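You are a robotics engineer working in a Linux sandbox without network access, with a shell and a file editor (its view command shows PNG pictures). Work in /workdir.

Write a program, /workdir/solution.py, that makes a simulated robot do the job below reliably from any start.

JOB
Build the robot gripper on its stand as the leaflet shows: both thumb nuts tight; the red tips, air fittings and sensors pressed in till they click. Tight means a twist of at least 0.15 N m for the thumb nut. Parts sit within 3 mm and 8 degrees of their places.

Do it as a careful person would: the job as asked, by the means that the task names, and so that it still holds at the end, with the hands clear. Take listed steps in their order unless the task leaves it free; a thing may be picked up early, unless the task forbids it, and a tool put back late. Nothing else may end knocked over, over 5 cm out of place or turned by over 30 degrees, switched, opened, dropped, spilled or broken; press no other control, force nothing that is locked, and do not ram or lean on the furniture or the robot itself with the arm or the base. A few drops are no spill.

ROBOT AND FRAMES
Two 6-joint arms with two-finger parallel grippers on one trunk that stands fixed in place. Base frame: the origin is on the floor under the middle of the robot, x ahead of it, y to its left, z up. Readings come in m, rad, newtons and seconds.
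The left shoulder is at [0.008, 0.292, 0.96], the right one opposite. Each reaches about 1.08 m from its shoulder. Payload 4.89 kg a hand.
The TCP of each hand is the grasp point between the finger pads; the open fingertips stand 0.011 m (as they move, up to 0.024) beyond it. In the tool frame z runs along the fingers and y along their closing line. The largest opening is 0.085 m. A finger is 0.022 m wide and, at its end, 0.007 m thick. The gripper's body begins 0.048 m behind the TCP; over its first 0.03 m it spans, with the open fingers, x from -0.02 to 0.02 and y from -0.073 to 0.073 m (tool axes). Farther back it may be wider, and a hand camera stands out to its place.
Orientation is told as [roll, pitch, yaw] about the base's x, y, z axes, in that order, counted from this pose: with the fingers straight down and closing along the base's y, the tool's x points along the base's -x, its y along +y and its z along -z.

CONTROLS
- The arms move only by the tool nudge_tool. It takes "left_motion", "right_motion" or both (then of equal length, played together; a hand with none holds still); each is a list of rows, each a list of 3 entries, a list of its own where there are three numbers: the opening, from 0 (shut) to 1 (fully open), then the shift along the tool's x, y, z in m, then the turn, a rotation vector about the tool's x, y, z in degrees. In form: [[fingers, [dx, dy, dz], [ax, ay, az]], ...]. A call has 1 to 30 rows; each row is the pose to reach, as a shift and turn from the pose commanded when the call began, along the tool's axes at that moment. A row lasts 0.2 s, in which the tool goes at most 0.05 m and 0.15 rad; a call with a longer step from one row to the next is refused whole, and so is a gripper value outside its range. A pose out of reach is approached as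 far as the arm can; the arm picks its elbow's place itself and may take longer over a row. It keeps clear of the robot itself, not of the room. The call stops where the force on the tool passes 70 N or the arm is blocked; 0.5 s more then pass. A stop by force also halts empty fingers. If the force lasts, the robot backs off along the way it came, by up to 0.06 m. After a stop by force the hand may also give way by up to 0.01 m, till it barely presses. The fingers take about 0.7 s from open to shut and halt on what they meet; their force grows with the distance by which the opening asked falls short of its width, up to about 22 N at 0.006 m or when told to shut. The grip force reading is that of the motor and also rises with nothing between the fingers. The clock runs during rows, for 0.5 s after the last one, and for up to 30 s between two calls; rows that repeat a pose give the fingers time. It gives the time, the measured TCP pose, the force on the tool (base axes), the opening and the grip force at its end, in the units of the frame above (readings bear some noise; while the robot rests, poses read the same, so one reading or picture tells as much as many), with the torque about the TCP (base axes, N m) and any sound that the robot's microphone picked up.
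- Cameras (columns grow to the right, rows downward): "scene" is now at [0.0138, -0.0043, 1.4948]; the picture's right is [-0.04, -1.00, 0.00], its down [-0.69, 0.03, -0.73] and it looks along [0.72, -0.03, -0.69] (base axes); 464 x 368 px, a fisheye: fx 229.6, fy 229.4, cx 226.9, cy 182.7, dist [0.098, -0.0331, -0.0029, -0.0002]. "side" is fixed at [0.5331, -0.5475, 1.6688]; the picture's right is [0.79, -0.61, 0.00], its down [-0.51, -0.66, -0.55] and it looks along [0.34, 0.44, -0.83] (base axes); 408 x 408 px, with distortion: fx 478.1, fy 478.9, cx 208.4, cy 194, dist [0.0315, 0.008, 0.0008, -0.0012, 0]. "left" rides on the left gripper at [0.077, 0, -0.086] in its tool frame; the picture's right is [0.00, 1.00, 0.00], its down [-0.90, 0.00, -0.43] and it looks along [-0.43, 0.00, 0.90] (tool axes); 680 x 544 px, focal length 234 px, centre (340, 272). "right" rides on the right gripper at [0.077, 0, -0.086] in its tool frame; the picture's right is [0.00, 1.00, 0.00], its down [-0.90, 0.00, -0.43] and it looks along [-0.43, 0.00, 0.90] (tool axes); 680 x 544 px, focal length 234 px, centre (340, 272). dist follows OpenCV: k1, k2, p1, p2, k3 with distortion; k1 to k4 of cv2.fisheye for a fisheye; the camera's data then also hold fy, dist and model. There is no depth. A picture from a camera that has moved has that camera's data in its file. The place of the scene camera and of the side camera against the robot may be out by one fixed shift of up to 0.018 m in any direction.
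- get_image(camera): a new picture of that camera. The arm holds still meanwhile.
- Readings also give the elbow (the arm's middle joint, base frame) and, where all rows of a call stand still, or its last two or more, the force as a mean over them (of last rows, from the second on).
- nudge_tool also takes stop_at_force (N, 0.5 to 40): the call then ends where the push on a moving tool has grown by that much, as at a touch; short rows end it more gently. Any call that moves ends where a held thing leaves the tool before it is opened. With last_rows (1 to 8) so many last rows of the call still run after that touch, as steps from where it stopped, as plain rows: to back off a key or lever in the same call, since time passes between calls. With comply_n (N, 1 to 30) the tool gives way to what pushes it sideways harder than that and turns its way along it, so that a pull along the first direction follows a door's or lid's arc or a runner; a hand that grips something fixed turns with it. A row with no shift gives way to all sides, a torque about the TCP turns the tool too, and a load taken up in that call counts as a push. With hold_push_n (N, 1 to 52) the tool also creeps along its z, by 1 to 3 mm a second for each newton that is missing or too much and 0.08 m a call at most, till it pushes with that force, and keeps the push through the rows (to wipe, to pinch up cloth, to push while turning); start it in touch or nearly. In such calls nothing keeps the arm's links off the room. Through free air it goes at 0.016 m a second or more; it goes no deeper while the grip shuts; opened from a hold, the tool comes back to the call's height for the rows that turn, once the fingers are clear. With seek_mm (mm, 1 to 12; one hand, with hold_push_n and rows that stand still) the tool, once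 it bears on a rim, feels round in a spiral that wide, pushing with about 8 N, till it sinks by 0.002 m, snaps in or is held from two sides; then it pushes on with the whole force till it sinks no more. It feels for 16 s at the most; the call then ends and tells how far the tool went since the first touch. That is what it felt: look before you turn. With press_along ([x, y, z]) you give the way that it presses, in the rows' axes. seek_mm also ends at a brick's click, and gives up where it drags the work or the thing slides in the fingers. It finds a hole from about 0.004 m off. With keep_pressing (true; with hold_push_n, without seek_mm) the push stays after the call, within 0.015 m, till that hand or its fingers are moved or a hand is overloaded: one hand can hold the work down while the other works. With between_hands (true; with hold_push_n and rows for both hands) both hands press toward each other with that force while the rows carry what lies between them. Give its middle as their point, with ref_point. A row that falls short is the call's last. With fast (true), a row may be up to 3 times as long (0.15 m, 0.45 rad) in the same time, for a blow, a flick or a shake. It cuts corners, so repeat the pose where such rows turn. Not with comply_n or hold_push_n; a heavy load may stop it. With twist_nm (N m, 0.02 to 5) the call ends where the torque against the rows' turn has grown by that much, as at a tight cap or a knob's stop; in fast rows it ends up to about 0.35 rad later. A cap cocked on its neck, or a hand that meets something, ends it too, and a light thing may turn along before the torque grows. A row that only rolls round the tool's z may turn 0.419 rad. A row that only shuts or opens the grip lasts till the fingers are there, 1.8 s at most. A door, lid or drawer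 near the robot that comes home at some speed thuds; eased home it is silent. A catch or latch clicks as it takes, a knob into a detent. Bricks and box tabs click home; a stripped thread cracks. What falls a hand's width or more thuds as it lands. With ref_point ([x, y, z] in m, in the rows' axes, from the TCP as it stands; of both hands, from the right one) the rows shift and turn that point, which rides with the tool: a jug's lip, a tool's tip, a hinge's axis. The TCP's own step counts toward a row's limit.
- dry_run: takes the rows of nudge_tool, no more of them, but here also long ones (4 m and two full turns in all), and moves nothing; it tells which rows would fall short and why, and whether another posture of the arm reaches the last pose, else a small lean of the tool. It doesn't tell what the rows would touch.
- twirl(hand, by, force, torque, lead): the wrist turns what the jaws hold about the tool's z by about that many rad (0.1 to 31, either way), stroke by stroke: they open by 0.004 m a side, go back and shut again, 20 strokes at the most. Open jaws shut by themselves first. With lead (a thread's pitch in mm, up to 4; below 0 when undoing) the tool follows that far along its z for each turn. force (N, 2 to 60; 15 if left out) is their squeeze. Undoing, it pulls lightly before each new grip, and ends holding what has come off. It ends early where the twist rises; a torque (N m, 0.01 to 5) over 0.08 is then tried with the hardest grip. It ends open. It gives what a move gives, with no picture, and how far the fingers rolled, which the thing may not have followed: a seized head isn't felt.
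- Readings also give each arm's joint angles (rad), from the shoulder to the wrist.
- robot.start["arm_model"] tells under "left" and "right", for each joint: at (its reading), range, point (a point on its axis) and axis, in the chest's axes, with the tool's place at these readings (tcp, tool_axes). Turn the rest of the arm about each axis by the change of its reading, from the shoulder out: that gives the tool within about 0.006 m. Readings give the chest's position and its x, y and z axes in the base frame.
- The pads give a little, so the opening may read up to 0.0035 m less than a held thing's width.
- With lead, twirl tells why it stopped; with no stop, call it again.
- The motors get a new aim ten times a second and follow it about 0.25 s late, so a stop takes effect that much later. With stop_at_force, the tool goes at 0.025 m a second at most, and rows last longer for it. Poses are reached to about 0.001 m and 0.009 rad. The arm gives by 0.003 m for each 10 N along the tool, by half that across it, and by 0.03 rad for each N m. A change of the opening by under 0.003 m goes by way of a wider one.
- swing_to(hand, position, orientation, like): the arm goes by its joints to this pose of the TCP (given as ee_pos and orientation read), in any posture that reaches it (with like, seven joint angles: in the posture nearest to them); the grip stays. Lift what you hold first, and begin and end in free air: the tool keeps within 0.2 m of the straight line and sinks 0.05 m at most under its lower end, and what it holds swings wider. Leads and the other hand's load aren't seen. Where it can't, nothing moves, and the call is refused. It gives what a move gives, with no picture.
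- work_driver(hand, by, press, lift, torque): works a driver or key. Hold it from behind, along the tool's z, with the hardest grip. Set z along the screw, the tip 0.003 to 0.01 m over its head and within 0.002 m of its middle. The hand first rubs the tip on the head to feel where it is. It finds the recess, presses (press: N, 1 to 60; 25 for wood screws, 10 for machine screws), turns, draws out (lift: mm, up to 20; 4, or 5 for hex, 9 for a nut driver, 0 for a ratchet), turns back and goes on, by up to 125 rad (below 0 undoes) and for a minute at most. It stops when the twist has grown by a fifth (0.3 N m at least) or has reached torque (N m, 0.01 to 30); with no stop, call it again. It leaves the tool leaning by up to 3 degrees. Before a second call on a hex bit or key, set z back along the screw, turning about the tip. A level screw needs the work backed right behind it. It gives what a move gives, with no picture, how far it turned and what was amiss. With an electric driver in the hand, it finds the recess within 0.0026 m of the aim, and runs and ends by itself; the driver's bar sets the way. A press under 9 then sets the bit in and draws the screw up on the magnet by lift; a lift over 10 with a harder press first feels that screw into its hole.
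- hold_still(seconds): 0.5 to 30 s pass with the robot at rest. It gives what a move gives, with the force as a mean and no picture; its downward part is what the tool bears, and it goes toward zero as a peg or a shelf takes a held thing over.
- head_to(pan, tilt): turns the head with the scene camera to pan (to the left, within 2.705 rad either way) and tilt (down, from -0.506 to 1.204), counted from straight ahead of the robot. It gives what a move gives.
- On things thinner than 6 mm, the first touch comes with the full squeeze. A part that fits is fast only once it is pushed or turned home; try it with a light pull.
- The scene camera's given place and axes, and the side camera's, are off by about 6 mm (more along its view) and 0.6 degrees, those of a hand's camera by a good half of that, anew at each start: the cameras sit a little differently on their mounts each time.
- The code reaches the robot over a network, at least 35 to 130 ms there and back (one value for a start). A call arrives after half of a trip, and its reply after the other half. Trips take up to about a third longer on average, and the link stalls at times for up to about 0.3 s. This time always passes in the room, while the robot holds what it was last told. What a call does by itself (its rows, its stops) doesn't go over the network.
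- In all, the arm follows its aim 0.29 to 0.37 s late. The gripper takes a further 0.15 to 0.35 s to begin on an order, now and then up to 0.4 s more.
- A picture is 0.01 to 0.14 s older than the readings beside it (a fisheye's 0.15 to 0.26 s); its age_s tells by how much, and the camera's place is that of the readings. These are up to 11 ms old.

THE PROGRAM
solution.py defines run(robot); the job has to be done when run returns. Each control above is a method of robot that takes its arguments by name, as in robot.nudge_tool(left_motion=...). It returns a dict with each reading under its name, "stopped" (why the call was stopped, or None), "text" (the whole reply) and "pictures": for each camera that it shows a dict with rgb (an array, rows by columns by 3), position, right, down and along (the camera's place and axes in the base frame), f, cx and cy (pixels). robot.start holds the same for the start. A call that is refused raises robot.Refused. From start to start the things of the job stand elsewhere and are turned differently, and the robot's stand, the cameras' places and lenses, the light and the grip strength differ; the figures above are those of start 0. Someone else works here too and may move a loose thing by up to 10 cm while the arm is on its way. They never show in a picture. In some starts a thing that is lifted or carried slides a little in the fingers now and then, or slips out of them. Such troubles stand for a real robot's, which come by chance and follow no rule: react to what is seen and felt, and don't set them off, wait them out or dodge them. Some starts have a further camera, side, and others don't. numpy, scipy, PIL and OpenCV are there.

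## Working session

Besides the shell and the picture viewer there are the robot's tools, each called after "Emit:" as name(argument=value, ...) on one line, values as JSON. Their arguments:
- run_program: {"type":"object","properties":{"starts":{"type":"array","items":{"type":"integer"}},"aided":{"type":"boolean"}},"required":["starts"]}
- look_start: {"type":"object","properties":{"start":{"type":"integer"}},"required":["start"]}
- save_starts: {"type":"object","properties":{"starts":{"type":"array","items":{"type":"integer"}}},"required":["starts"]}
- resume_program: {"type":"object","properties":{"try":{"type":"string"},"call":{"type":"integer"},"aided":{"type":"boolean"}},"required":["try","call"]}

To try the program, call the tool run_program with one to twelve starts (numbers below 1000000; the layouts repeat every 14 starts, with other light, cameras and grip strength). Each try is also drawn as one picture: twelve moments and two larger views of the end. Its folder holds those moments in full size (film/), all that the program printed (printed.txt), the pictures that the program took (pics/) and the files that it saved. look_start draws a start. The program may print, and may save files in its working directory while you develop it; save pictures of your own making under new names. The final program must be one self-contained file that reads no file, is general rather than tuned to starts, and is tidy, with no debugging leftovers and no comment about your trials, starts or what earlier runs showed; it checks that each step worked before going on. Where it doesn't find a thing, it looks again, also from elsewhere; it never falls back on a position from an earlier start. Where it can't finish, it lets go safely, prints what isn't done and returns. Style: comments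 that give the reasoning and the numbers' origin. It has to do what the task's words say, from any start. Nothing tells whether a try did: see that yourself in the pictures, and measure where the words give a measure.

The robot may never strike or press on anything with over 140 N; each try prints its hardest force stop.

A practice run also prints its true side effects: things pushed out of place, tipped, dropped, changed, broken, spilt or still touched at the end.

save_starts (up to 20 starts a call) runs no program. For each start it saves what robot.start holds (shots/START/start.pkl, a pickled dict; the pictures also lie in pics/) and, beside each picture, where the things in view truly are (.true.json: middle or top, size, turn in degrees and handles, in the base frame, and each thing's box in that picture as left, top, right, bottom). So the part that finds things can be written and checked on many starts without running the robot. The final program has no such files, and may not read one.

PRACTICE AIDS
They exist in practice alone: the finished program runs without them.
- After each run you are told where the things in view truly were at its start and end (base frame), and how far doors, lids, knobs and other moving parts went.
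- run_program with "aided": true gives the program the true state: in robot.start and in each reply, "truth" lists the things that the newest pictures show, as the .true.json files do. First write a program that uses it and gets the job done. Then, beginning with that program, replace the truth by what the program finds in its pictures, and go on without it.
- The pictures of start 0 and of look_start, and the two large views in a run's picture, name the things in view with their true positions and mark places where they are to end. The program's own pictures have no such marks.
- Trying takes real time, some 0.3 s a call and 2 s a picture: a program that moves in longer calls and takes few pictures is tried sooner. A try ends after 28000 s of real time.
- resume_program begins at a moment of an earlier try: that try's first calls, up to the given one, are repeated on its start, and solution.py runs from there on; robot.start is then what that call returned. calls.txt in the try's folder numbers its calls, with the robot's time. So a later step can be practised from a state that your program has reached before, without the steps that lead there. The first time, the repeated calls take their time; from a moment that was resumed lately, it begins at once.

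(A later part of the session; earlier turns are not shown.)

```bash
cd /workdir && cat src/p3_find.py
```

```text
# ---------------------------------------------------------------- finding parts

class Thing:
    """A part, with its pose as last seen or felt."""

    def __init__(self, kind, pose, match=1.0):
        self.kind, self.pose, self.match = kind, pose, match
        self.mounted = False

    def middle(self):
        return apply(self.pose, self.kind.middle)

    def solids(self):
        return self.kind.shape.solids_at(self.pose)

    def upright(self):
        return (abs(self.pose[2, 2]) if self.kind.reversible else self.pose[2, 2]) > 0.98

    def confirm(self, views, cover):
        """Whether the pictures show it about where it is thought to be. Its pose stays unless they
        put it 1.5 mm or more aside: a single picture misjudges rounded edges by up to 1 mm."""
        seen = settle(Thing(self.kind, self.pose), views, cover)
        moves = norm(apply(seen.pose, self.kind.shape.corners) - apply(self.pose, self.kind.shape.corners), axis=1)
        self.match = seen.match
        self.dbg = (seen.match, (seen.middle() - self.middle()) / MM, apart(seen.pose, self.pose)[1] / DEG)
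        if seen.match > 0.45 and moves.max() > 1.5 * MM:
            self.pose = seen.pose
        return seen.match > 0.45

    def refit(self, views, cover, shifts, turns):
        """Fits its whole pose, which may be out by these shifts (mm) and turns (degrees) in its own axes."""
        start = self.pose
        x, self.match = fit(self.kind.shape, lambda x: start @ twist(x), np.zeros(6),
                            np.r_[np.multiply(shifts, MM), np.multiply(turns, DEG)], views, (6, 4, 3, 2, 2), cover)
        self.dbg = (self.match, x[:3] / MM, x[3:] / DEG)
        if self.match > 0.45:
            self.pose = start @ twist(x)
        return self.match > 0.45

    def overlaps(self, solids):
        """Whether a good share of it would lie inside these solids."""
        return len(solids) and (depth_in(solids, apply(self.pose, self.kind.shape.skin[::3])).min(1) < -MM).mean() > 0.06


def occupancy(views, points, blind):
    """For a grid of points, how surely something stands at each: it must look unlike the table
    from all sides, and two pictures must show it. Also the mean paints seen there."""
    total, logs, paints, count = 1e-6, 0, 0, 0
    for view in views:
        uv, coarse = view.project(points), points[::4, ::4]
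        behind = hidden(blind, coarse.reshape(-1, 3), view.eye()).reshape(coarse.shape[:2])
        weight = view.shows(uv) * np.exp(-((points - view.eye()) ** 2).sum(2) / 0.3 ** 2)
        weight *= cv2.resize(behind.astype(np.float32), weight.shape[::-1]) < 0.5
        seen = sample(view.paints, uv) / 255
        total, count = total + weight, count + (weight > 0.02)
        logs, paints = logs + weight * np.log(1.03 - seen[..., TABLE]), paints + weight[..., None] * seen
    return np.exp(logs / total) * (count >= 2), paints / total[..., None]


def best_views(views, point, cover, count):
    """The nearest pictures that show a point, from directions as different as may be."""
    above = point + [[0, 0, 0.005], [0, 0, 0.03]]
    worth = np.array([v.shows(v.project(above)).all() / norm(v.eye() - point) ** 2
                      * (1 - 0.45 * hidden(cover, above, v.eye()).sum()) for v in views])
    directions, chosen = unit(np.array([v.eye() - point for v in views])), []
    while len(chosen) < count and worth.max() > 1.0:
        chosen.append(worth.argmax())
        worth = worth * (1 - np.exp((directions @ directions[chosen[-1]] - 1) / 0.04))
    return [views[i] for i in chosen]


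def paint_evidence(shape, poses, views, every=1):
    """For each pose, how well the pictures show the paints of the faces that are turned to them:
    -0.4 where they show something else, 0.6 where all agrees; and the area that this covers."""
    P, facing, paint = shape.skin[::every], shape.facing[::every], shape.paint[::every]
    X = P @ poses[:, :3, :3].transpose(0, 2, 1) + poses[:, None, :3, 3]
    facing = facing @ poses[:, :3, :3].transpose(0, 2, 1)
    total, area = 0, 1e-6
    for view in views:
        uv = view.project(X)
        weight = np.maximum(0, (unit(view.eye() - X) * facing).sum(2) - 0.15) * view.shows(uv)
        if len(poses) == 1:
            weight = weight * ~hidden(shape.planes, P, apply(inv(poses[0]), view.eye()))
        u, v = np.moveaxis(np.clip(np.round(uv), 0, view.lens.size - 1).astype(int), -1, 0)
        total, area = total + (weight * (view.paints[v, u, paint] / 255 - 0.4)).sum(1), area + weight.sum(1)
    return total / area, area * every * shape.step ** 2 / len(views)


def settle(thing, views, cover, leeway=0.004):
    """Fits a part's place on the surface it lies on, within leeway of where it is thought to be.
    thing.match becomes the share of its edges that were found."""
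    pivot = flat(*thing.middle())
    lying = inv(pivot) @ thing.pose
    turns = not (thing.kind.ways == 0 and abs(thing.pose[2, 2]) > 0.98)

    def pose_of(x):
        return pivot @ flat(x[0], x[1], 0, x[2]) @ lying

    shift = max(MM, leeway / 5)
    x = scan(thing.kind.shape, pose_of, [shift, shift, min(4 * DEG, 2.5 * shift / thing.kind.size)],
             [round(leeway / shift)] * 2 + [4 * turns], views, cover)
    x, thing.match = fit(thing.kind.shape, pose_of, x, [0.003, 0.003, 0.1 if turns else 1e-5], views, (3, 2, 2), cover)
    thing.pose = pose_of(x)
    return thing


def identify(point, kinds, views, cover):
    """The part that best explains what the pictures show round a point of the surface, or None.
    Every way in which each kind can lie is tried by its colours, the best ones by their edges."""
    guesses = []
    for kind in kinds:
        step = max(0.003, kind.size / 22)
        shifts = [(x, y, 0) for x in range(-2, 3) for y in range(-2, 3) if x * x + y * y < 8]
        for rest, lift in itertools.product(kind.rests, (0, RISE) if kind is COVER else (0,)):
            standing = abs(rest[2, 2]) > 0.98
            span = 1 if standing and kind.ways == 0 else 180 if standing and kind.ways == 2 else 360
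            turns = np.array([flat(*point + lift * UP, a * DEG) @ rest for a in range(0, span, 15 if kind.size < 0.1 else 8)])
            poses = np.repeat(turns, len(shifts), 0)
            poses[:, :3, 3] += np.tile(shifts, (len(turns), 1)) * step
            evidence, area = paint_evidence(kind.shape, poses, views[:3], len(kind.shape.skin) // 90 | 1)
            scores = (evidence * np.sqrt(area)).reshape(len(turns), -1) * (1.3 if rest is kind.rests[0] else 1)
            for _ in range(min(3 if rest is kind.rests[0] else 1, len(turns))):
                turn, shift = np.unravel_index(scores.argmax(), scores.shape)
                guesses.append((scores.max(), Thing(kind, poses[turn * len(shifts) + shift]), step))
                scores[np.arange(turn - 1, turn + 2) % len(turns)] = -99
    best, best_score = None, 0
    for score, thing, step in sorted(guesses, key=lambda g: -g[0])[:10]:
        if score > 0:
            settle(thing, views, cover, 1.3 * step)
            evidence, area = (a[0] for a in paint_evidence(thing.kind.shape, thing.pose[None], views))
            score = (thing.match - 0.4 + 0.4 * evidence + 0.05 * thing.upright()) * area ** 0.3
            thing.dbg = (round(float(thing.match), 2), round(float(evidence), 2))
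            DBG.append((round(float(score), 2), thing.kind.name, thing.pose[2, :3].round(1).tolist(), *thing.dbg))
            # A part shows over half of its edges and most of its paints; other things seldom both.
            if score > best_score and thing.match > 0.45 and thing.match + evidence / 2 > 0.65 and not thing.overlaps(cover):
                best, best_score = thing, score
    return best and settle(best, views, cover)


DBG = []


def detect(views, points, blind, cover, wanted):
    """The wanted parts (a list of kinds) that the pictures show over a grid of points (2 mm apart)
    of the table. blind hides the table; cover is all that is known to stand on it. The big parts
    go first; then sensors and fittings by their caps, since their stems mirror the table."""
    found, wanted = [], list(wanted)
    low = occupancy(views, points + 6 * MM * UP, blind)
    rounds = [([k for k in wanted if k.size > 0.1], 6 * MM, None, 8, 0.55), ([SENSOR], 44 * MM, YELLOW, 1.5, 0.55),
              ([FITTING], 36 * MM, BLUE, 1.5, 0.4), ([k for k in wanted if k.size < 0.1], 6 * MM, None, 2, 0.2)]
    for kinds, height, cap, blur, least in rounds:
        if not set(kinds) & set(wanted):
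            continue
        filled, paints = low if cap is None else occupancy(views, points + height * UP, blind)
        filled = filled * (1 if cap is None else paints[..., cap])
        tried, struck = np.zeros(filled.shape, bool), 0
        for _ in range(8 + 2 * len(kinds)):
            for solid, z in itertools.product(cover[struck:], (2 * MM, 12 * MM, height)):
                filled[(points @ solid[:, :3].T + z * solid[:, 2] - solid[:, 3]).max(2) < 5 * MM] = 0
            peaks, struck = cv2.GaussianBlur(filled, (0, 0), blur) * ~tried, len(cover)
            if not set(kinds) & set(wanted) or peaks.max() < least:
                break
            # From the peak to the middle of the blob round it.
            at = points[np.unravel_index(peaks.argmax(), peaks.shape)]
            tried |= norm(points - at, axis=2) < (4 + 4.5 * blur) * MM
            blobs = cv2.connectedComponents((peaks > 0.55 * peaks.max()).astype(np.uint8))[1]
            blob = (blobs == blobs.flat[peaks.argmax()]) & (norm(points - at, axis=2) < 25 * blur * MM)
            middle, seen = points[blob].mean(0), np.average(paints[blob], 0, filled[blob] + 1e-6)
            likely = [k for k in dict.fromkeys(wanted) if k in kinds and seen @ np.r_[k.paint > 0.08, 0] > 0.15]
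            for seed in [middle] + [at] * int(norm(at - middle) > 4 * MM):
                near = best_views(views, seed, cover, 4)
                DBG.clear()
                thing = identify(seed, likely, near, cover) if len(near) > 1 else None
                if VERBOSE: print(cap, seed, round(peaks.max(), 2), len(near), sorted(DBG, reverse=True)[:2])
                if thing:
                    thing.dbg += (round(float(peaks.max()), 2),)
                    found.append(thing)
                    wanted.remove(thing.kind)
                    cover = np.concatenate([cover, thing.solids()])
                    break
    return found


VERBOSE = False


def place_leaflet(views, start):
    """The leaflet's pose; it is loose, and may stand some centimetres from start. Its rim is where
    white, which holds more blue than table or wall, begins: printed lines have white on both sides."""
    rim, along = LEAFLET.points[::2], LEAFLET.tangents[::2]
    inward = LEAFLET.points.mean(0) - rim
    inward = unit(inward - along * (inward * along).sum(1, keepdims=True))
    blues = [np.log(view.rgb[..., 2].astype(np.float32) + 8) for view in views]

    def contrast(poses):
        total = 0
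        for view, blue in zip(views, blues):
            inner, outer = (view.project(P @ poses[:, :3, :3].transpose(0, 2, 1) + poses[:, None, :3, 3])
                            for P in (rim + 4 * MM * inward, rim - 4 * MM * inward))
            total += (np.clip(sample(blue, inner) - sample(blue, outer), -0.15, 0.15) * view.shows(outer)).sum(1)
        return total

    for ranges in (((102, 6), (36, 4), (7.5, 1.5)), ((6, 2), (4, 1), (1.5, 0.5))):     # mm, mm, degrees: span and step
        poses = np.array([start @ flat(x * MM, y * MM, 0, a * DEG)
                          for x, y, a in itertools.product(*(np.arange(-span, span + 0.1, step) for span, step in ranges))])
        start = poses[contrast(poses).argmax()]
    x, _ = fit(LEAFLET, lambda x: start @ flat(x[0], x[1], 0, x[2]), np.zeros(3), [0.002, 0.002, 0.01], views, (3, 2))
    return start @ flat(x[0], x[1], 0, x[2])
```

```bash
cd /workdir && cat src/p4_arm.py src/p5_cell.py
```

```text
# ---------------------------------------------------------------- the arms

# Links from robot.start["arm_model"]: upper arm, forearm, the wrist's offset toward the robot's
# middle, the step between its last two joints, and from there to the TCP.
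UPPER, FORE, OFFSET, STEP, TO_TCP = 0.425, 0.392, 0.134, 0.1, 0.242
ROLL_LIMIT = 2.9        # the last joint ends at 3.05 rad
FULL = 0.085            # the widest opening
ROW_SHIFT, ROW_TURN = 0.045, 0.14   # a little under what a row may do


def tip_depth(width):
    """How far the fingertips stand beyond the TCP: 11 mm open, 24 mm shut. They swing on 57 mm links."""
    return math.sqrt(57.15 ** 2 - (37.06 - (FULL - width) / MM / 2) ** 2) * MM - 32.8 * MM


@functools.lru_cache(maxsize=64)
def gripper_balls(width):
    """Balls (x, y, z, radius; tool frame) that cover the gripper at this opening, and its camera."""
    half, tip = width / MM / 2, tip_depth(width) / MM
    # Cuts through a finger: distance from its tip, half its breadth, its inner and outer face.
    cuts = np.array([(0, 11, half, half + 7.5), (6, 11, half, half + 14), (33, 11, half, half + 17),
                     (37, 19.5, half, half + 20), (51, 19.5, half * 0.7, half + 32),
                     (63, 20, 0, min(half + 44, 75)), (tip + 78, 20, 0, 62 + half * 0.3)])
    balls = []
    for back in (0, 3, 6, 11, 16, 21, 27, 33, 37, 44, 51, 57, 63, 72, 82, 92):
        breadth, inner, outer = (np.interp(back, cuts[:, 0], c) for c in cuts.T[1:])
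        rim = [(x, y) for x in np.linspace(-breadth, breadth, 5) for y in (inner, outer)]
        rim += [(x, y) for x in (-breadth, breadth) for y in spaced(inner, outer, 12)]
        balls += [(x, y * side, tip - back, 0) for x, y in rim for side in (-1, 1)]
    balls += [(0, 0, z, 44) for z in (-112, -150, -195, -242, -268)]
    balls += [(82, y, -98, 29) for y in (-8, 8)] + [(55, 0, -112, 24)]
    return np.array(balls) * MM


def gap(balls, solids):
    """The smallest distance between balls and solids, as far as it is under 0.1 m."""
    low, high = balls[:, :3].min(0), balls[:, :3].max(0)
    near = depth_in(solids, (low + high)[None] / 2)[0] < norm(high - low) / 2 + balls[:, 3].max() + 0.1
    return min(0.1, (depth_in(solids[near], balls[:, :3]) - balls[:, 3:]).min()) if near.any() else 0.1


def balls_at(T, balls):
    return np.c_[apply(T, balls[:, :3]), balls[:, 3]]


class Hand:
    """One arm: what it can reach, where it is, and its moves."""

    def __init__(self, robot, side):
        self.robot, self.side = robot, side
        self.outward = 1 if side == "left" else -1
        self.shoulder = np.add(robot.start["chest position"], robot.start["arm_model"][side]["point"][0])
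        self.lens = Lens(robot.start["pictures"][side])
        self.load = self.hold = None    # the part in the fingers, and its pose in the tool's frame
        self.read(robot.start)
        self.resync(self.pose, 0.3 * MM, 0.05 * DEG)
        self.opening = self.width

    def read(self, reply):
        turn = Rotation.from_euler("xyz", reply[self.side + "_orientation"]).as_matrix()
        self.pose = frame(turn @ DOWN, reply[self.side + "_ee_pos"])
        self.width = reply[self.side + "_width"]
        self.force = np.array(reply[self.side + "_wrist_force"])
        self.reply = reply
        if self.load:
            self.load.pose = self.pose @ self.hold

    def balls(self):
        """Balls that cover the gripper and its load."""
        if self.load:
            return np.vstack([gripper_balls(self.width), balls_at(self.hold, self.load.kind.balls)])
        return gripper_balls(self.opening)

    def finger_solids(self):
        """The two fingers, which hide a part of what they hold."""
        half, tip, fingers = self.width / MM / 2 + 0.3, tip_depth(self.width) / MM, Shape()
        for a in (-1, 1):
            fingers.prism(rect(-12, 12, *sorted((a * half, a * (half + 16)))), tip - 70, tip + 0.5)
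        return fingers.solids_at(self.pose)

    # -- kinematics

    def posture(self, T):
        """For a pose of the TCP: the arm's length to spare, its heading, its last joint's angle,
        and the way to the second wrist joint in the arm's plane."""
        wrist = T[:3, 3] - TO_TCP * T[:3, 2] - self.shoulder
        heading = math.atan2(wrist[1], wrist[0]) + self.outward * math.asin(OFFSET / max(OFFSET, norm(wrist[:2])))
        across = np.array([-math.sin(heading), math.cos(heading), 0])
        step = unit(np.cross(T[:3, 2], across))
        span = wrist - STEP * step + self.outward * OFFSET * across
        return UPPER + FORE - norm(span), heading, math.atan2(step @ T[:3, 1], -step @ T[:3, 0]), span

    def slack(self, T):
        """Reach to spare at a pose; below 0 where the arm can't take it or would be folded tight."""
        spare, _, roll, _ = self.posture(T)
        return spare if abs(roll) < ROLL_LIMIT and spare < 0.53 else -1.0

    def link_balls(self, T):
        spare, heading, _, span = self.posture(T)
        out = self.outward * np.array([-math.sin(heading), math.cos(heading), 0])
        length, along = min(norm(span), UPPER + FORE), unit(span)
        x = (length ** 2 + UPPER ** 2 - FORE ** 2) / (2 * length)
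        lift = unit(UP - along[2] * along)
        elbow = self.shoulder + x * along + math.sqrt(max(0, UPPER ** 2 - x ** 2)) * lift
        first = self.shoulder + span
        second, third = first - OFFSET * out, T[:3, 3] - TO_TCP * T[:3, 2]
        joints = [first + 0.025 * out, (first + second) / 2, second, (second + third) / 2]
        return np.array([[*p, 0.048] for p in joints + list(spaced(elbow, first, 0.06))] + [[*elbow, 0.07]])

    def clearance(self, T, solids, balls):
        return min(gap(balls_at(T, balls), solids), gap(self.link_balls(T), solids))

    def line(self, A, B, pace=1.0):
        """Poses from A to B, pace rows apart, turning the way round that the last joint allows."""
        (yaw_a, lean_a), (yaw_b, lean_b) = yaw_and_lean(A), yaw_and_lean(B)
        (_, head_a, roll_a, _), (_, head_b, roll_b, _) = self.posture(A), self.posture(B)
        about = head_b - head_a - (roll_b - roll_a)
        turn = about + wrap(yaw_b - yaw_a - about)
        shift = B[:3, 3] - A[:3, 3]
        rows = max(1, math.ceil(max(norm(shift) / ROW_SHIFT, math.hypot(turn, norm(lean_b - lean_a)) / ROW_TURN * 1.05) / pace))
        return [frame(tool_axes(yaw_a + k * turn, lean_a + k * (lean_b - lean_a)), A[:3, 3] + k * shift)
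                for k in np.arange(1, rows + 1) / rows]

    # -- moves

    def resync(self, aim, shift, turn):
        """Starts anew to reckon the commanded pose, from which rows count, and how unsure it is."""
        self.aim, self.doubt = aim, np.diag([shift ** 2] * 3 + [turn ** 2] * 3)

    def track(self, end, slow):
        """A Kalman filter for the commanded pose. The arm rests about 0.6 mm beside it after a slow
        move and 1.4 mm after a quick one; its error of angle changes only in long moves."""
        step, drift = inv(self.aim) @ end, inv(end) @ self.pose
        R, way = step[:3, :3].T, norm(step[:3, 3]) + 0.2 * norm(unspin(step))
        A = np.block([[R, -R @ np.cross(np.eye(3), step[:3, 3])], [0 * R, R]])
        P = A @ self.doubt @ A.T + np.diag([0.25 * MM] * 3 + [0.01 * DEG] * 3) ** 2
        noise = np.diag([(0.6 if slow or way < 0.015 else 1.4) * MM] * 3 + [(0.25 if way > 0.1 else 1) * DEG] * 3) ** 2
        gain = P @ inv(P + noise)
        self.aim, self.doubt = end @ twist(gain @ np.r_[drift[:3, 3], unspin(drift)]), P - gain @ P

    def play(self, poses, **options):
        """One call of nudge_tool through these poses. Returns why it was stopped, or None."""
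        steps = [inv(self.aim) @ T for T in poses]
        rows = [[min(1.0, self.opening / FULL), T[:3, 3].tolist(), np.degrees(unspin(T)).tolist()] for T in steps]
        self.read(self.robot.nudge_tool(**{self.side + "_motion": rows}, **options))
        stopped, end = self.reply["stopped"], poses[-1]
        (distance, angle), turning = apart(end, self.pose), apart(end, self.aim)[1] > DEG
        moving = any(sum(apart(T, self.aim)) > 1e-6 for T in poses)
        if "now the measured" in (stopped or "") or (stopped and turning) or angle > 2.5 * DEG:
            self.resync(self.pose, MM, 0.2 * DEG)
        elif "hold_push_n" in options:      # it leaves the commanded pose about 0.55 mm deeper for each newton
            self.resync(frame(end[:3, :3], self.pose[:3, 3] - max(0, self.force[2]) * 0.55 * MM * UP), 2 * MM, 0.15 * DEG)
        elif stopped or (moving and distance > 8 * MM):
            self.resync(frame(end[:3, :3], self.pose[:3, 3]), 1.5 * MM, 0.15 * DEG)
        elif moving:
            self.track(end, "stop_at_force" in options)
        LOG.setdefault('moves', []).append((self.side, end, self.pose, stopped, list(options), len(poses), apart(inv(steps[-1]), np.eye(4)), self.force, self.reply['text'], LOG['calls']))
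        if self.load and ("left the tool" in (stopped or "") or self.width < self.opening + 1.5 * MM):
            name, self.load = self.load.kind.name, None
            raise Trouble(f"the {name} slipped out of the fingers")
        return stopped

    def follow(self, poses):
        """Goes through poses in free air, in calls of at most 20 rows (under half a turn)."""
        while poses:
            part = poses[:math.ceil(len(poses) / math.ceil(len(poses) / 20))]
            distance, angle = apart(self.aim, part[0])
            if distance > 0.049 or angle > 0.148:
                part = self.line(self.aim, part[0])[:20]
            else:
                poses = poses[len(part):]
            stopped = self.play(part)
            if stopped or apart(self.pose, part[-1])[0] > 0.015:
                raise Trouble(f"the {self.side} arm {stopped or 'fell short of its aim'}")

    def go(self, T):
        self.follow(self.line(self.aim, T))

    def ease(self, T, row, force):
        """Straight to T in rows of this length, but only till a touch. Returns whether there was one."""
        poses = self.line(self.aim, T, row / ROW_SHIFT)
        return any(self.play(poses[i:i + 30], stop_at_force=force) for i in range(0, len(poses), 30))

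    def home_in(self, T):
        """Takes out what the arm missed of T; short slow moves end nearer to their aim."""
        for _ in range(3):
            if apart(self.pose, T)[0] < 0.9 * MM or self.play([T, T], stop_at_force=6):
                break

    def push(self, force, distance, direction, **options):
        """Presses on for as long as this distance takes at 16 mm a second, and a second more."""
        rows = int(np.clip(distance / (3 * MM), 0, 25)) + 5
        self.play([self.aim] * rows, hold_push_n=force, press_along=(direction @ self.aim[:3, :3]).tolist(), **options)

    def set_opening(self, opening):
        self.opening = opening
        self.play([self.aim])

    def twirl(self, **options):
        """One call of twirl, which ends with open fingers. Returns why it was stopped, or None."""
        self.load = None
        self.read(self.robot.twirl(hand=self.side, **options))
        self.resync(self.pose, 2 * MM, 0.4 * DEG)
        self.opening = self.width
        return self.reply["stopped"]

    def view(self):
        return View(self.lens, self.pose, self.robot.get_image(camera=self.side)["pictures"][self.side]["rgb"])


# ---------------------------------------------------------------- the workplace

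MARGIN = 0.02           # kept from everything on the way, since fast rows cut corners
SLACK = 0.006           # of the arm's length is never used: near a straight elbow it moves badly


class Cell:
    """What is known of the workplace, and how the hands get about and look round in it."""

    def __init__(self, robot):
        self.robot = robot
        self.hands = [Hand(robot, "right"), Hand(robot, "left")]
        self.stand = self.leaflet = self.riser = None       # their poses
        self.things = []        # loose and mounted parts
        self.lost = {}          # where a missing part of each kind was last known to be
        self.surveyed = False

    def solids(self, hand=None, but=None):
        """Everything there is to run into or to hide a thing, for one hand."""
        pieces = [ROOM.solids_at(self.stand), STAND.solids_at(self.stand), LEAFLET.solids_at(self.leaflet)]
        pieces += [t.solids() for t in self.things if t is not but and all(t is not h.load for h in self.hands)]
        if self.riser is not None:
            pieces.append(RISER.solids_at(self.riser))
        if hand:
            pieces += [IDLE_HAND.solids_at(self.home(h)) for h in self.hands if h is not hand]
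            if not self.surveyed:
                pieces.append(UNSEEN.solids_at(self.stand))
        return np.concatenate(pieces)

    def blinds(self):
        """The big things that hide parts of the table."""
        return np.concatenate([STAND.solids_at(self.stand), LEAFLET.solids_at(self.leaflet)])

    def outward(self, hand, point):
        return unit(point[:2] - hand.shoulder[:2])

    def route(self, hand, goal):
        """Up, across and down to goal: the lowest way that is clear, straight or else by a point in
        front of the stand, which leads round the leaflet. Only going up from the start or down to
        the goal may the hand be as near to things as it is there. Across, it stays over the
        tallest part everywhere, since someone may have moved one."""
        known, balls = self.solids(hand), hand.balls()
        first, last = ((known, min(MARGIN, hand.clearance(T, known, balls)) - 2 * MM) for T in (hand.aim, goal))
        across = np.concatenate([known, UNSEEN.solids_at(self.stand)]), MARGIN - 2 * MM

        def clear(A, B, rule):
            solids, needed = rule
            return all(hand.slack(T) > 0 and hand.clearance(T, solids, balls) >= needed
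                       for T in hand.line(A, B, 0.4) + [A])

        def at_height(T, z):
            T = raised(T, max(0, z - T[2, 3]))
            for _ in range(20):
                if hand.posture(T)[0] >= SLACK - MM:
                    break
                T = shifted(T, np.r_[-0.004 * self.outward(hand, T[:3, 3]), 0])
            return T

        low = min(hand.aim[2, 3], goal[2, 3])
        halfway = hand.line(hand.aim, goal)
        halfway = halfway[len(halfway) // 2][:3, :3]
        detours = [[frame(halfway, apply(self.stand, np.array([x, y, 0])))]
                   for x, y in ((0, -0.15), (0.3, -0.05), (-0.3, -0.05), (0.15, -0.3), (-0.15, -0.3))]
        ways = [(h + (0.09 if via else 0), h, via) for h in np.arange(0, 0.31, 0.02) for via in [[]] + detours]
        for _, height, via in sorted(ways, key=lambda w: w[0]):
            corners = [hand.aim] + [at_height(T, low + height) for T in [hand.aim] + via + [goal]] + [goal]
            legs = list(zip(corners, corners[1:], [first] + [across] * (len(via) + 1) + [last]))
            if all(clear(*leg) for leg in legs[1:] + legs[:1]):
                lines = [hand.line(A, B) for A, B, _ in legs if sum(apart(A, B)) > 1e-6]
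                # Each corner is given twice, so that the lagging arm gets there before it goes on.
                return [T for line in lines for T in line + line[-1:]] or [goal]
        raise Trouble(f"no clear way for the {hand.side} hand")

    def travel(self, hand, goal):
        """Takes a hand to goal; the other one first gets out of the way."""
        for other in self.hands:
            if other is not hand:
                self.park(other)
        hand.follow(self.route(hand, goal))

    def home(self, hand):
        """Where a hand waits: high up before its own shoulder, away from the table's middle and the wall."""
        poses = [frame(DOWN, hand.shoulder + [0.4, aside * hand.outward, 0.14]) for aside in (0.03, -0.05, -0.13)]
        room = ROOM.solids_at(self.stand)
        return next((T for T in poses if gap(hand.link_balls(T), room) > 2 * MARGIN), poses[-1])

    def park(self, hand):
        if apart(hand.aim, self.home(hand))[0] > 0.02:
            hand.follow(self.route(hand, self.home(hand)))

    # -- looking

    def camera_at(self, hand, eye, yaw, lean):
        """The tool's pose that has its camera at eye; lean counts away from the shoulder."""
        R = tool_axes(yaw, lean * self.outward(hand, eye))
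        return frame(R, eye - R @ CAMERA[:3, 3])

    def find_stand(self):
        """Looks ahead from where the hands are, since nothing is known of the room yet. Only if
        that fails do they turn to the sides."""
        for heading in (0.0, 0.5, -0.5):
            views, fits = [], []
            for hand in self.hands:
                yaw = heading - 0.4 * hand.outward
                hand.opening = FULL
                hand.go(frame(tool_axes(yaw, 0.5 * np.array([math.cos(yaw), math.sin(yaw)])),
                              np.r_[hand.aim[:2, 3], max(hand.aim[2, 3], 1.13)]))
                views.append(hand.view())
            for guess in itertools.chain(*map(stand_guesses, views)):
                for hand in self.hands:
                    hand.lens.fix = np.zeros(7)
                x, found = fit_stand(guess, views, [6, 4, 3, 2, 2])
                fits.append((found, x, [hand.lens.fix for hand in self.hands]))
            found, x, fixes = max(fits, key=lambda f: f[0])
            if found > 0.52:     # the stand shows 0.6 to 0.8 of its edges, other things under 0.5
                self.stand = flat(*x)
                for hand, fix in zip(self.hands, fixes):
                    hand.lens.fix = fix
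                self.leaflet = place_leaflet(views, self.stand @ flat(0, 124 * MM, 0))
                return views
        raise Trouble("the stand was not found")

    def calibrate(self, hand):
        """Pictures of the stand from near and far with the hand turned all ways: only so does the
        stand's place come apart from the errors of the camera's mount."""
        solids, balls, views = self.solids(hand), gripper_balls(FULL), []
        target = apply(self.stand, np.array([0, 0, 0.03]))
        heading = hand.posture(frame(DOWN, target))[1]
        for turn, distance in ((2.6, 0.2), (1.5, 0.28), (0.5, 0.2), (-0.5, 0.28), (-1.5, 0.2), (-2.6, 0.28)):
            for lean, back, slant in itertools.product(np.arange(0, 50, 8) * DEG, (0, 0.025), (-0.3, -0.5, 0)):
                yaw, away = heading + turn, self.outward(hand, target)
                eye = target - (distance + back) * tool_axes(yaw, lean * away) @ unit(np.array([slant, 0, 1]))
                goal = self.camera_at(hand, eye, yaw, lean)
                if hand.slack(goal) > 2 * SLACK and hand.clearance(goal, solids, balls) > MARGIN:
                    self.travel(hand, goal)
                    views.append(hand.view())
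                    break
        return views

    def look_at(self, hand, points, count, height, earlier=()):
        """Takes count pictures from about height over the table, each time from the pose that adds
        most to what is seen of points: a near view counts more, one from a used direction less."""
        solids, balls, blinds = self.solids(hand), gripper_balls(FULL), self.blinds()

        def rays(eye):
            return unit(eye - points), ~hidden(blinds, points, eye) * np.exp(-(norm(eye - points, axis=1) / height / 1.6) ** 2)

        def still_wanted(direction, taken):
            return np.prod([1 - np.minimum(1, 1.5 * worth) * (0.5 + 0.5 * np.exp(((direction * d).sum(1) - 1) / 0.06))
                            for d, worth in taken], axis=0)

        def seen_from(sight):
            direction, worth = rays(sight.eye())
            return direction, worth * sight.shows(sight.project(points))

        options, taken, views = [], [seen_from(v) for v in earlier], []
        low, high = points.min(0) - 0.09, points.max(0) + 0.09
        for x, y in itertools.product(spaced(low[0], high[0], 0.07), spaced(low[1], high[1], 0.07)):
            eye = np.array([x, y, self.stand[2, 3] + height])
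            direction, worth = rays(eye)
            for yaw, lean in itertools.product(np.arange(0, 360, 45) * DEG, (0, 0.35, 0.7)):
                sight = Sight(hand.lens, self.camera_at(hand, eye, yaw, lean))
                if hand.slack(sight.tool) > 2 * SLACK:
                    options.append((sight.tool, direction, worth * sight.shows(sight.project(points))))
        while options and len(views) < count:
            gains = [(worth * still_wanted(direction, taken)).sum() / (1 + 0.1 * apart(T, hand.aim)[1])
                     for T, direction, worth in options]
            options = [options[i] for i in np.argsort(gains)]
            while options and hand.clearance(options[-1][0], solids, balls) < MARGIN:
                options.pop()
            if options:
                hand.opening = FULL
                self.travel(hand, options.pop()[0])
                views.append(hand.view())
                taken.append(seen_from(views[-1]))
        return views

    def table_points(self, step):
        """A grid of points over the table."""
        x, y = np.meshgrid(np.arange(-0.422, 0.423, step), np.arange(-0.256, 0.32, step))
        return apply(self.stand, np.dstack([x, y, 0 * x]))

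    def open_points(self, step):
        """Those on which a part can lie, as a list."""
        P = self.table_points(step).reshape(-1, 3) + 5 * MM * UP
        return P[depth_in(self.blinds(), P).min(1) > 0]

    def nearer_hand(self, point):
        return min(self.hands, key=lambda h: norm(point[:2] - h.shoulder[:2]))

    def loose(self, kind):
        return [t for t in self.things if t.kind is kind and not t.mounted]

    def lose(self, thing, near):
        self.things.remove(thing)
        self.lost[thing.kind] = near

    def missing(self):
        return [k for k in KINDS + [STRIP] for _ in range(k.count - sum(t.kind is k for t in self.things))]

    def read_table(self, views, near=None):
        """Adds the missing parts that these pictures show, on the whole table or round one point.
        Known ones are first looked for in their places, and count as missing if they have gone."""
        table, blinds, grid = self.open_points(0.02) - 5 * MM * UP, self.blinds(), self.table_points(2 * MM)
        for view in views:
            view.read_colours(table[~hidden(blinds, table, view.eye()) & (norm(table - view.eye(), axis=1) < 0.45)])
        if near is not None:
            inside = norm((grid - near)[..., :2], axis=2) < 0.2
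            grid = grid[inside.any(1)][:, inside.any(0)]
        for thing in [t for t in self.things if not t.mounted and (near is None or norm((t.middle() - near)[:2]) < 0.13)]:
            cover = self.solids(but=thing)[2:]
            showing = best_views(views, thing.middle() * [1, 1, 0] + TABLE_Z * UP, cover, 4)
            if len(showing) > 1 and not thing.confirm(showing, cover):
                self.lose(thing, thing.middle())
        self.things += detect(views, grid, LEAFLET.solids_at(self.leaflet), self.solids()[2:], self.missing())
        for cover in self.loose(COVER):
            if self.riser is None and cover.pose[2, 3] > TABLE_Z + RISE / 2:
                self.riser = raised(cover.pose, -RISE)

    def search(self, kind):
        """Looks for a missing part: where it was lost, then over each half of the table, then from lower."""
        self.surveyed = False
        points, views, near = self.open_points(0.03), [], self.lost.get(kind)
        if near is not None:
            around = points[norm((points - near)[:, :2], axis=1) < 0.14]
            if len(around):
                views = self.look_at(self.nearer_hand(near), around, 4, 0.2)
                self.read_table(views, near)
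        for height in (0.24, 0.19):
            if kind in self.missing():
                for hand in sorted(self.hands, key=lambda h: -apart(h.aim, self.home(h))[0]):
                    views += self.look_at(hand, points[[self.nearer_hand(p) is hand for p in points]], 7, height, views)
                self.read_table(views)
        self.surveyed = True

    def survey(self):
        """Finds the stand, calibrates both cameras on it, and finds the parts."""
        first, views = self.find_stand(), []
        for hand in self.hands:
            own = self.calibrate(hand)
            x, _ = fit_stand(np.r_[self.stand[:3, 3], unspin(self.stand)[2]],
                             own + [v for v in first if v.lens is hand.lens], [16, 12, 8, 6, 4, 3, 2, 2])
            self.stand, points = flat(*x), self.open_points(0.04)
            views += own
            views += self.look_at(hand, points[[self.nearer_hand(p) is hand for p in points]], 5, 0.24, views)
        x, found = fit_stand(x, views, [3, 2, 2])
        if found < 0.5:
            raise Trouble("the cameras could not be calibrated on the stand")
        self.stand = flat(*x)
        self.leaflet = place_leaflet(first + views[::4], self.stand @ flat(0, 124 * MM, 0))
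        self.read_table(views)
        self.surveyed = True
```

```bash
cd /workdir && cat src/p6_plan.py src/p7_job.py
```

```text
# ---------------------------------------------------------------- choosing grips

HOVER = 0.055           # from this far over its grip a hand looks at a part
STEEPEST = 61 * DEG     # leaning more, the gripper's body would meet the table


class Grip:
    """One way to hold a kind of part: the TCP's pose in the part's frame."""

    def __init__(self, pose, width, cost, family):
        self.pose, self.width, self.cost, self.family = pose, width, cost, family
        self.corners = apply(pose, np.array([[x, 0, tip_depth(width)] for x in (-11 * MM, 11 * MM)]))


@functools.lru_cache(maxsize=None)
def grips_of(kind):
    """Grips from all round each pair of faces. The more of the faces the pads (22 x 36 mm, less
    a rim) cover, and the nearer to their middle line, the less a grip costs: a patch 12 mm across
    keeps a part from swivelling, one under 3.5 mm is not used."""
    grips = []
    for index, (width, heights, breadth, direction, middle, extra) in enumerate(kind.faces):
        closing, other = spin([0, 0, direction]).T[:2]
        patch = np.array([a * other + z * UP for a in spaced(-breadth / 2, breadth / 2, 2) for z in spaced(*heights, 0.5)])
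        centre, height = patch.mean(0), np.ptp(heights)
        for angle, aside in itertools.product(np.r_[-172.5:181:7.5, -3, 3] * DEG, (0, -4, 4, -7.5, 7.5)):
            forward = math.sin(angle) * other - math.cos(angle) * UP
            side = np.cross(closing, forward)
            depths = np.arange(-9, np.ptp(patch @ forward) / 2 + 3, 0.7)
            behind = depths[:, None] - (patch - centre) @ forward
            shares = ((behind > 0.3) & (behind < 34) & (np.abs((patch - centre) @ side - aside) < 10)).mean(1)
            for depth, share in zip(depths, shares):
                held = max(share * height, math.sqrt(share * height * breadth))
                if held > 3.5:
                    tip = (centre + [*middle, 0] + depth * forward + aside * side) * MM
                    pose = frame(np.c_[side, closing, forward], tip - tip_depth(width * MM) * forward)
                    cost = 1.5 * max(0, 1 - held / min(12, height)) ** 2 + 0.3 * (1 - share) ** 2 + 0.03 * abs(aside)
                    grips.append(Grip(pose, width * MM, cost + extra - 0.002 * depth, (index, angle, aside)))
    if kind.ways == 1:      # no turn of the part stands in for half a turn of the hand
        grips += [Grip(g.pose @ flat(0, 0, 0, math.pi), g.width, g.cost, g.family + (1,)) for g in grips]
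    return sorted(grips, key=lambda g: g.cost)


class Carry:
    """One planned pick and place: the part, the hand, its grip, and the tool's pose and opening at
    both ends. It is final if it ends in the part's place in the gripper, not on the table."""

    def __init__(self, thing, cost, hand, grip, pick, place, final):
        self.thing, self.cost, self.hand, self.grip, self.final = thing, cost, hand, grip, final
        (self.pick, self.pick_opening), (self.place, self.place_opening) = pick, place
        self.start, self.end = self.pick @ inv(grip.pose), self.place @ inv(grip.pose)      # the part's poses


class Planner:
    """Plans how one part gets from where it lies to its place; coming are parts not yet mounted
    that are to count as if they were."""

    def __init__(self, cell, thing, coming=()):
        self.cell, self.thing, self.kind = cell, thing, thing.kind
        self.solids = {hand: np.concatenate([cell.solids(hand, thing)] + [t.solids() for t in coming]) for hand in cell.hands}

    def stance(self, hand, grip, poses, rise, steepest, spares):
        """The best way for a hand to take this grip on the part at any of poses, and to rise from
        there: its cost, the tool's pose and its opening (wider than the part by one of spares)."""
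        tools = poses @ grip.pose
        tools = tools[(tools[:, 2, 2] < -math.cos(steepest)) & (np.abs(tools[:, 2, 1]) < 0.14)]
        options, best = [], None
        for T in tools:
            slack = hand.slack(raised(T, rise))
            if slack > SLACK:
                options.append((25 * max(0, 0.025 - slack) + 0.02 * abs(hand.posture(T)[2]) + 3 * abs(T[2, 1]), T))
        solids = self.solids[hand]
        for cost, T in sorted(options, key=lambda o: o[0]):
            if best and best[0] <= cost:
                break
            if gap(hand.link_balls(T), solids) < 0.01:
                continue
            for spare in spares:
                balls = balls_at(T, gripper_balls(grip.width + spare))
                room = gap(balls, solids[1:])       # all but the table
                total = cost + 150 * max(0, 4 * MM - room) + 40 * (spares[0] - spare)
                if room > MM and balls[:, 2].min() > self.cell.stand[2, 3] and (not best or total < best[0]):
                    best = total, T, grip.width + spare
                if room > 4 * MM or room < -4 * MM:
                    break
        return best

    def carry(self, start, ends, rise=None, steepest=STEEPEST):
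        """The best Carry from the pose start to one of ends, or None. With a rise, the end is the
        part's place in the gripper, and it is lowered so far into it."""
        kind, final, turns = self.kind, rise is not None, self.kind.turns()
        starts, ends = start @ turns, np.concatenate([T @ turns[turns[:, 2, 2] > 0] for T in ends])
        floor = self.cell.stand[2, 3] + 1.4 * MM
        options, taken = [], {}
        for grip in grips_of(kind):
            leans = []
            for poses, limit in ((starts, STEEPEST), (ends, steepest)):
                upright = -poses[:, 2, :3] @ grip.pose[:3, 2]
                lowest = (poses[:, 2, :3] @ grip.corners.T).min(1) + poses[:, 2, 3]
                fits = (upright > math.cos(limit)) & (lowest > floor) & (np.abs(poses[:, 2, :3] @ grip.pose[:3, 1]) < 0.14)
                leans += [math.acos(min(1, upright[fits].max()))] if fits.any() else []
            # Of grips that differ only in depth, those 2.5 mm apart are enough.
            twins = taken.setdefault(grip.family, [])
            if len(leans) == 2 and (not final or (grip.corners[:, 2].min() >= kind.free and grip.cost < 3)) \
                    and all(norm(grip.pose[:3, 3] - p) > 2.5 * MM for p in twins):
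                twins.append(grip.pose[:3, 3])
                options.append((grip.cost + leans[0] ** 2 + (2 * leans[1] if final else leans[1] ** 2), grip))
        best = None
        for cost, grip in sorted(options, key=lambda o: o[0]):
            if best and best.cost <= cost:
                break
            if gap(balls_at(grip.pose, gripper_balls(grip.width + 1.5 * MM)), kind.shape.planes) < 0:
                continue
            for hand in self.cell.hands:
                pick = self.stance(hand, grip, starts, HOVER, STEEPEST, (14 * MM, 9 * MM, 5 * MM))
                place = pick and self.stance(hand, grip, ends, rise if final else HOVER, steepest, (7 * MM, 4 * MM))
                if place and (not best or cost + pick[0] + place[0] < best.cost):
                    best = Carry(self.thing, cost + pick[0] + place[0], hand, grip, pick[1:], place[1:], final)
        return best

    def spots(self):
        """Roomy places on the table that the hands reach well, some way apart."""
        points = self.cell.open_points(0.02)
        solids = self.cell.solids(but=self.thing)[1:]
        edge = -np.max(points @ ROOM.solids_at(self.cell.stand)[0, :, :3].T - ROOM.solids_at(self.cell.stand)[0, :, 3], 1,
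                       where=np.abs(ROOM.planes[0, :, 2]) < 0.5, initial=-1)
        room = np.minimum(depth_in(solids, points).min(1), edge - 0.02) - self.kind.size / 2
        reach = np.array([norm(p[:2] - self.cell.nearer_hand(p).shoulder[:2]) for p in points])
        worth = np.minimum(room, 0.045) - np.maximum(0, reach - 0.8) - 0.03 * norm(points - self.thing.middle(), axis=1)
        worth[room < 0.015] = -1
        while worth.max() > -0.1:
            spot = points[worth.argmax()]
            worth[norm(points - spot, axis=1) < 0.09] = -1
            yield spot - 5 * MM * UP

    def ferries(self, rests):
        """Carries to the best spots of the table, to lie there in one of these ways."""
        for spot in itertools.islice(self.spots(), 5 if rests else 0):
            yaws = np.arange(0, 359, 30) if self.kind.ways or rests[0][2, 2] < 0.98 else [0]
            carry = self.carry(self.thing.pose, [flat(*spot, a * DEG) @ T for a in yaws for T in rests])
            if carry:
                yield carry

    def next_carry(self, goal, rise, steepest):
        """Straight to goal if a good grip serves both ends. Else by way of the table, where the
        part is stood upright, or at least turned further toward that, to be gripped anew."""
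        best = self.carry(self.thing.pose, [goal], rise, steepest)
        if not best or best.cost > 1.6:
            for first in self.ferries(self.kind.rests[:1]):
                second = self.carry(first.end, [goal], rise, steepest)
                if second and (not best or 0.6 + 0.3 * first.cost + second.cost < best.cost):
                    return first
        return best or next(self.ferries([T for T in self.kind.rests[1:] if T[2, 2] > self.thing.pose[2, 2] + 0.3]), None)


# ---------------------------------------------------------------- the job

class Step:
    """One part of the leaflet. place is its pose on the stand, or on the part of the step onto;
    rise how far over that it first meets a pin or a rim (mm); steepest how far the tool may lean."""

    def __init__(self, kind, x, y, z, yaw, rise, onto=None, steepest=35):
        self.kind, self.place, self.onto = kind, flat(x * MM, y * MM, z * MM, yaw * DEG), onto
        self.rise, self.steepest = rise * MM, steepest * DEG
        self.clicks = kind in (TIP, SENSOR, FITTING)
        self.thing = None       # the part, once it is mounted

    def goal(self, stand):
        if not self.onto:
            return stand @ self.place
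        return (self.onto.thing.pose if self.onto.thing else self.onto.goal(stand)) @ self.place


def leaflet_steps():
    """The leaflet's steps 2 to 12 in their order (step 1 is the bare stand). Heights add up from the
    block's top, 30 mm over the table; the studs end at 103.5 mm."""
    sides = (1, -1)
    racks = [Step(RACK, 0, 15.05 * a, 62, 90 - 90 * a, 12) for a in sides]
    fingers = [Step(FINGER, 19.1, -6.4, 20.5, 0, 13.5, rack) for rack in racks]
    return [*(Step(DOWEL, 22 * a, 0, 14, 0, 16) for a in sides),
            Step(ADAPTER, 0, 0, 30, 0, 73.5), Step(HOUSING, 0, 0, 44, 0, 59.5),
            Step(PINION, 0, 0, 62, 0, 18), *racks, Step(COVER, 0, 0, 74, 0, 29.5),
            *(Step(COLLAR, 47 * a, 0, 82, 0, 21.5) for a in sides),
            *(Step(NUT, 47 * a, 0, 91, 0, 12.5, steepest=4) for a in sides), *fingers,
            *(Step(TIP, 0, -8.8, 44, 0, 16, finger) for finger in fingers),
            *(Step(FITTING, 74.7 * a, -13.9 * a, 48, 0, 14) for a in sides),
            *(Step(SENSOR, 74.7 * a, 13.9 * a, 44, 0, 18) for a in sides)]
```

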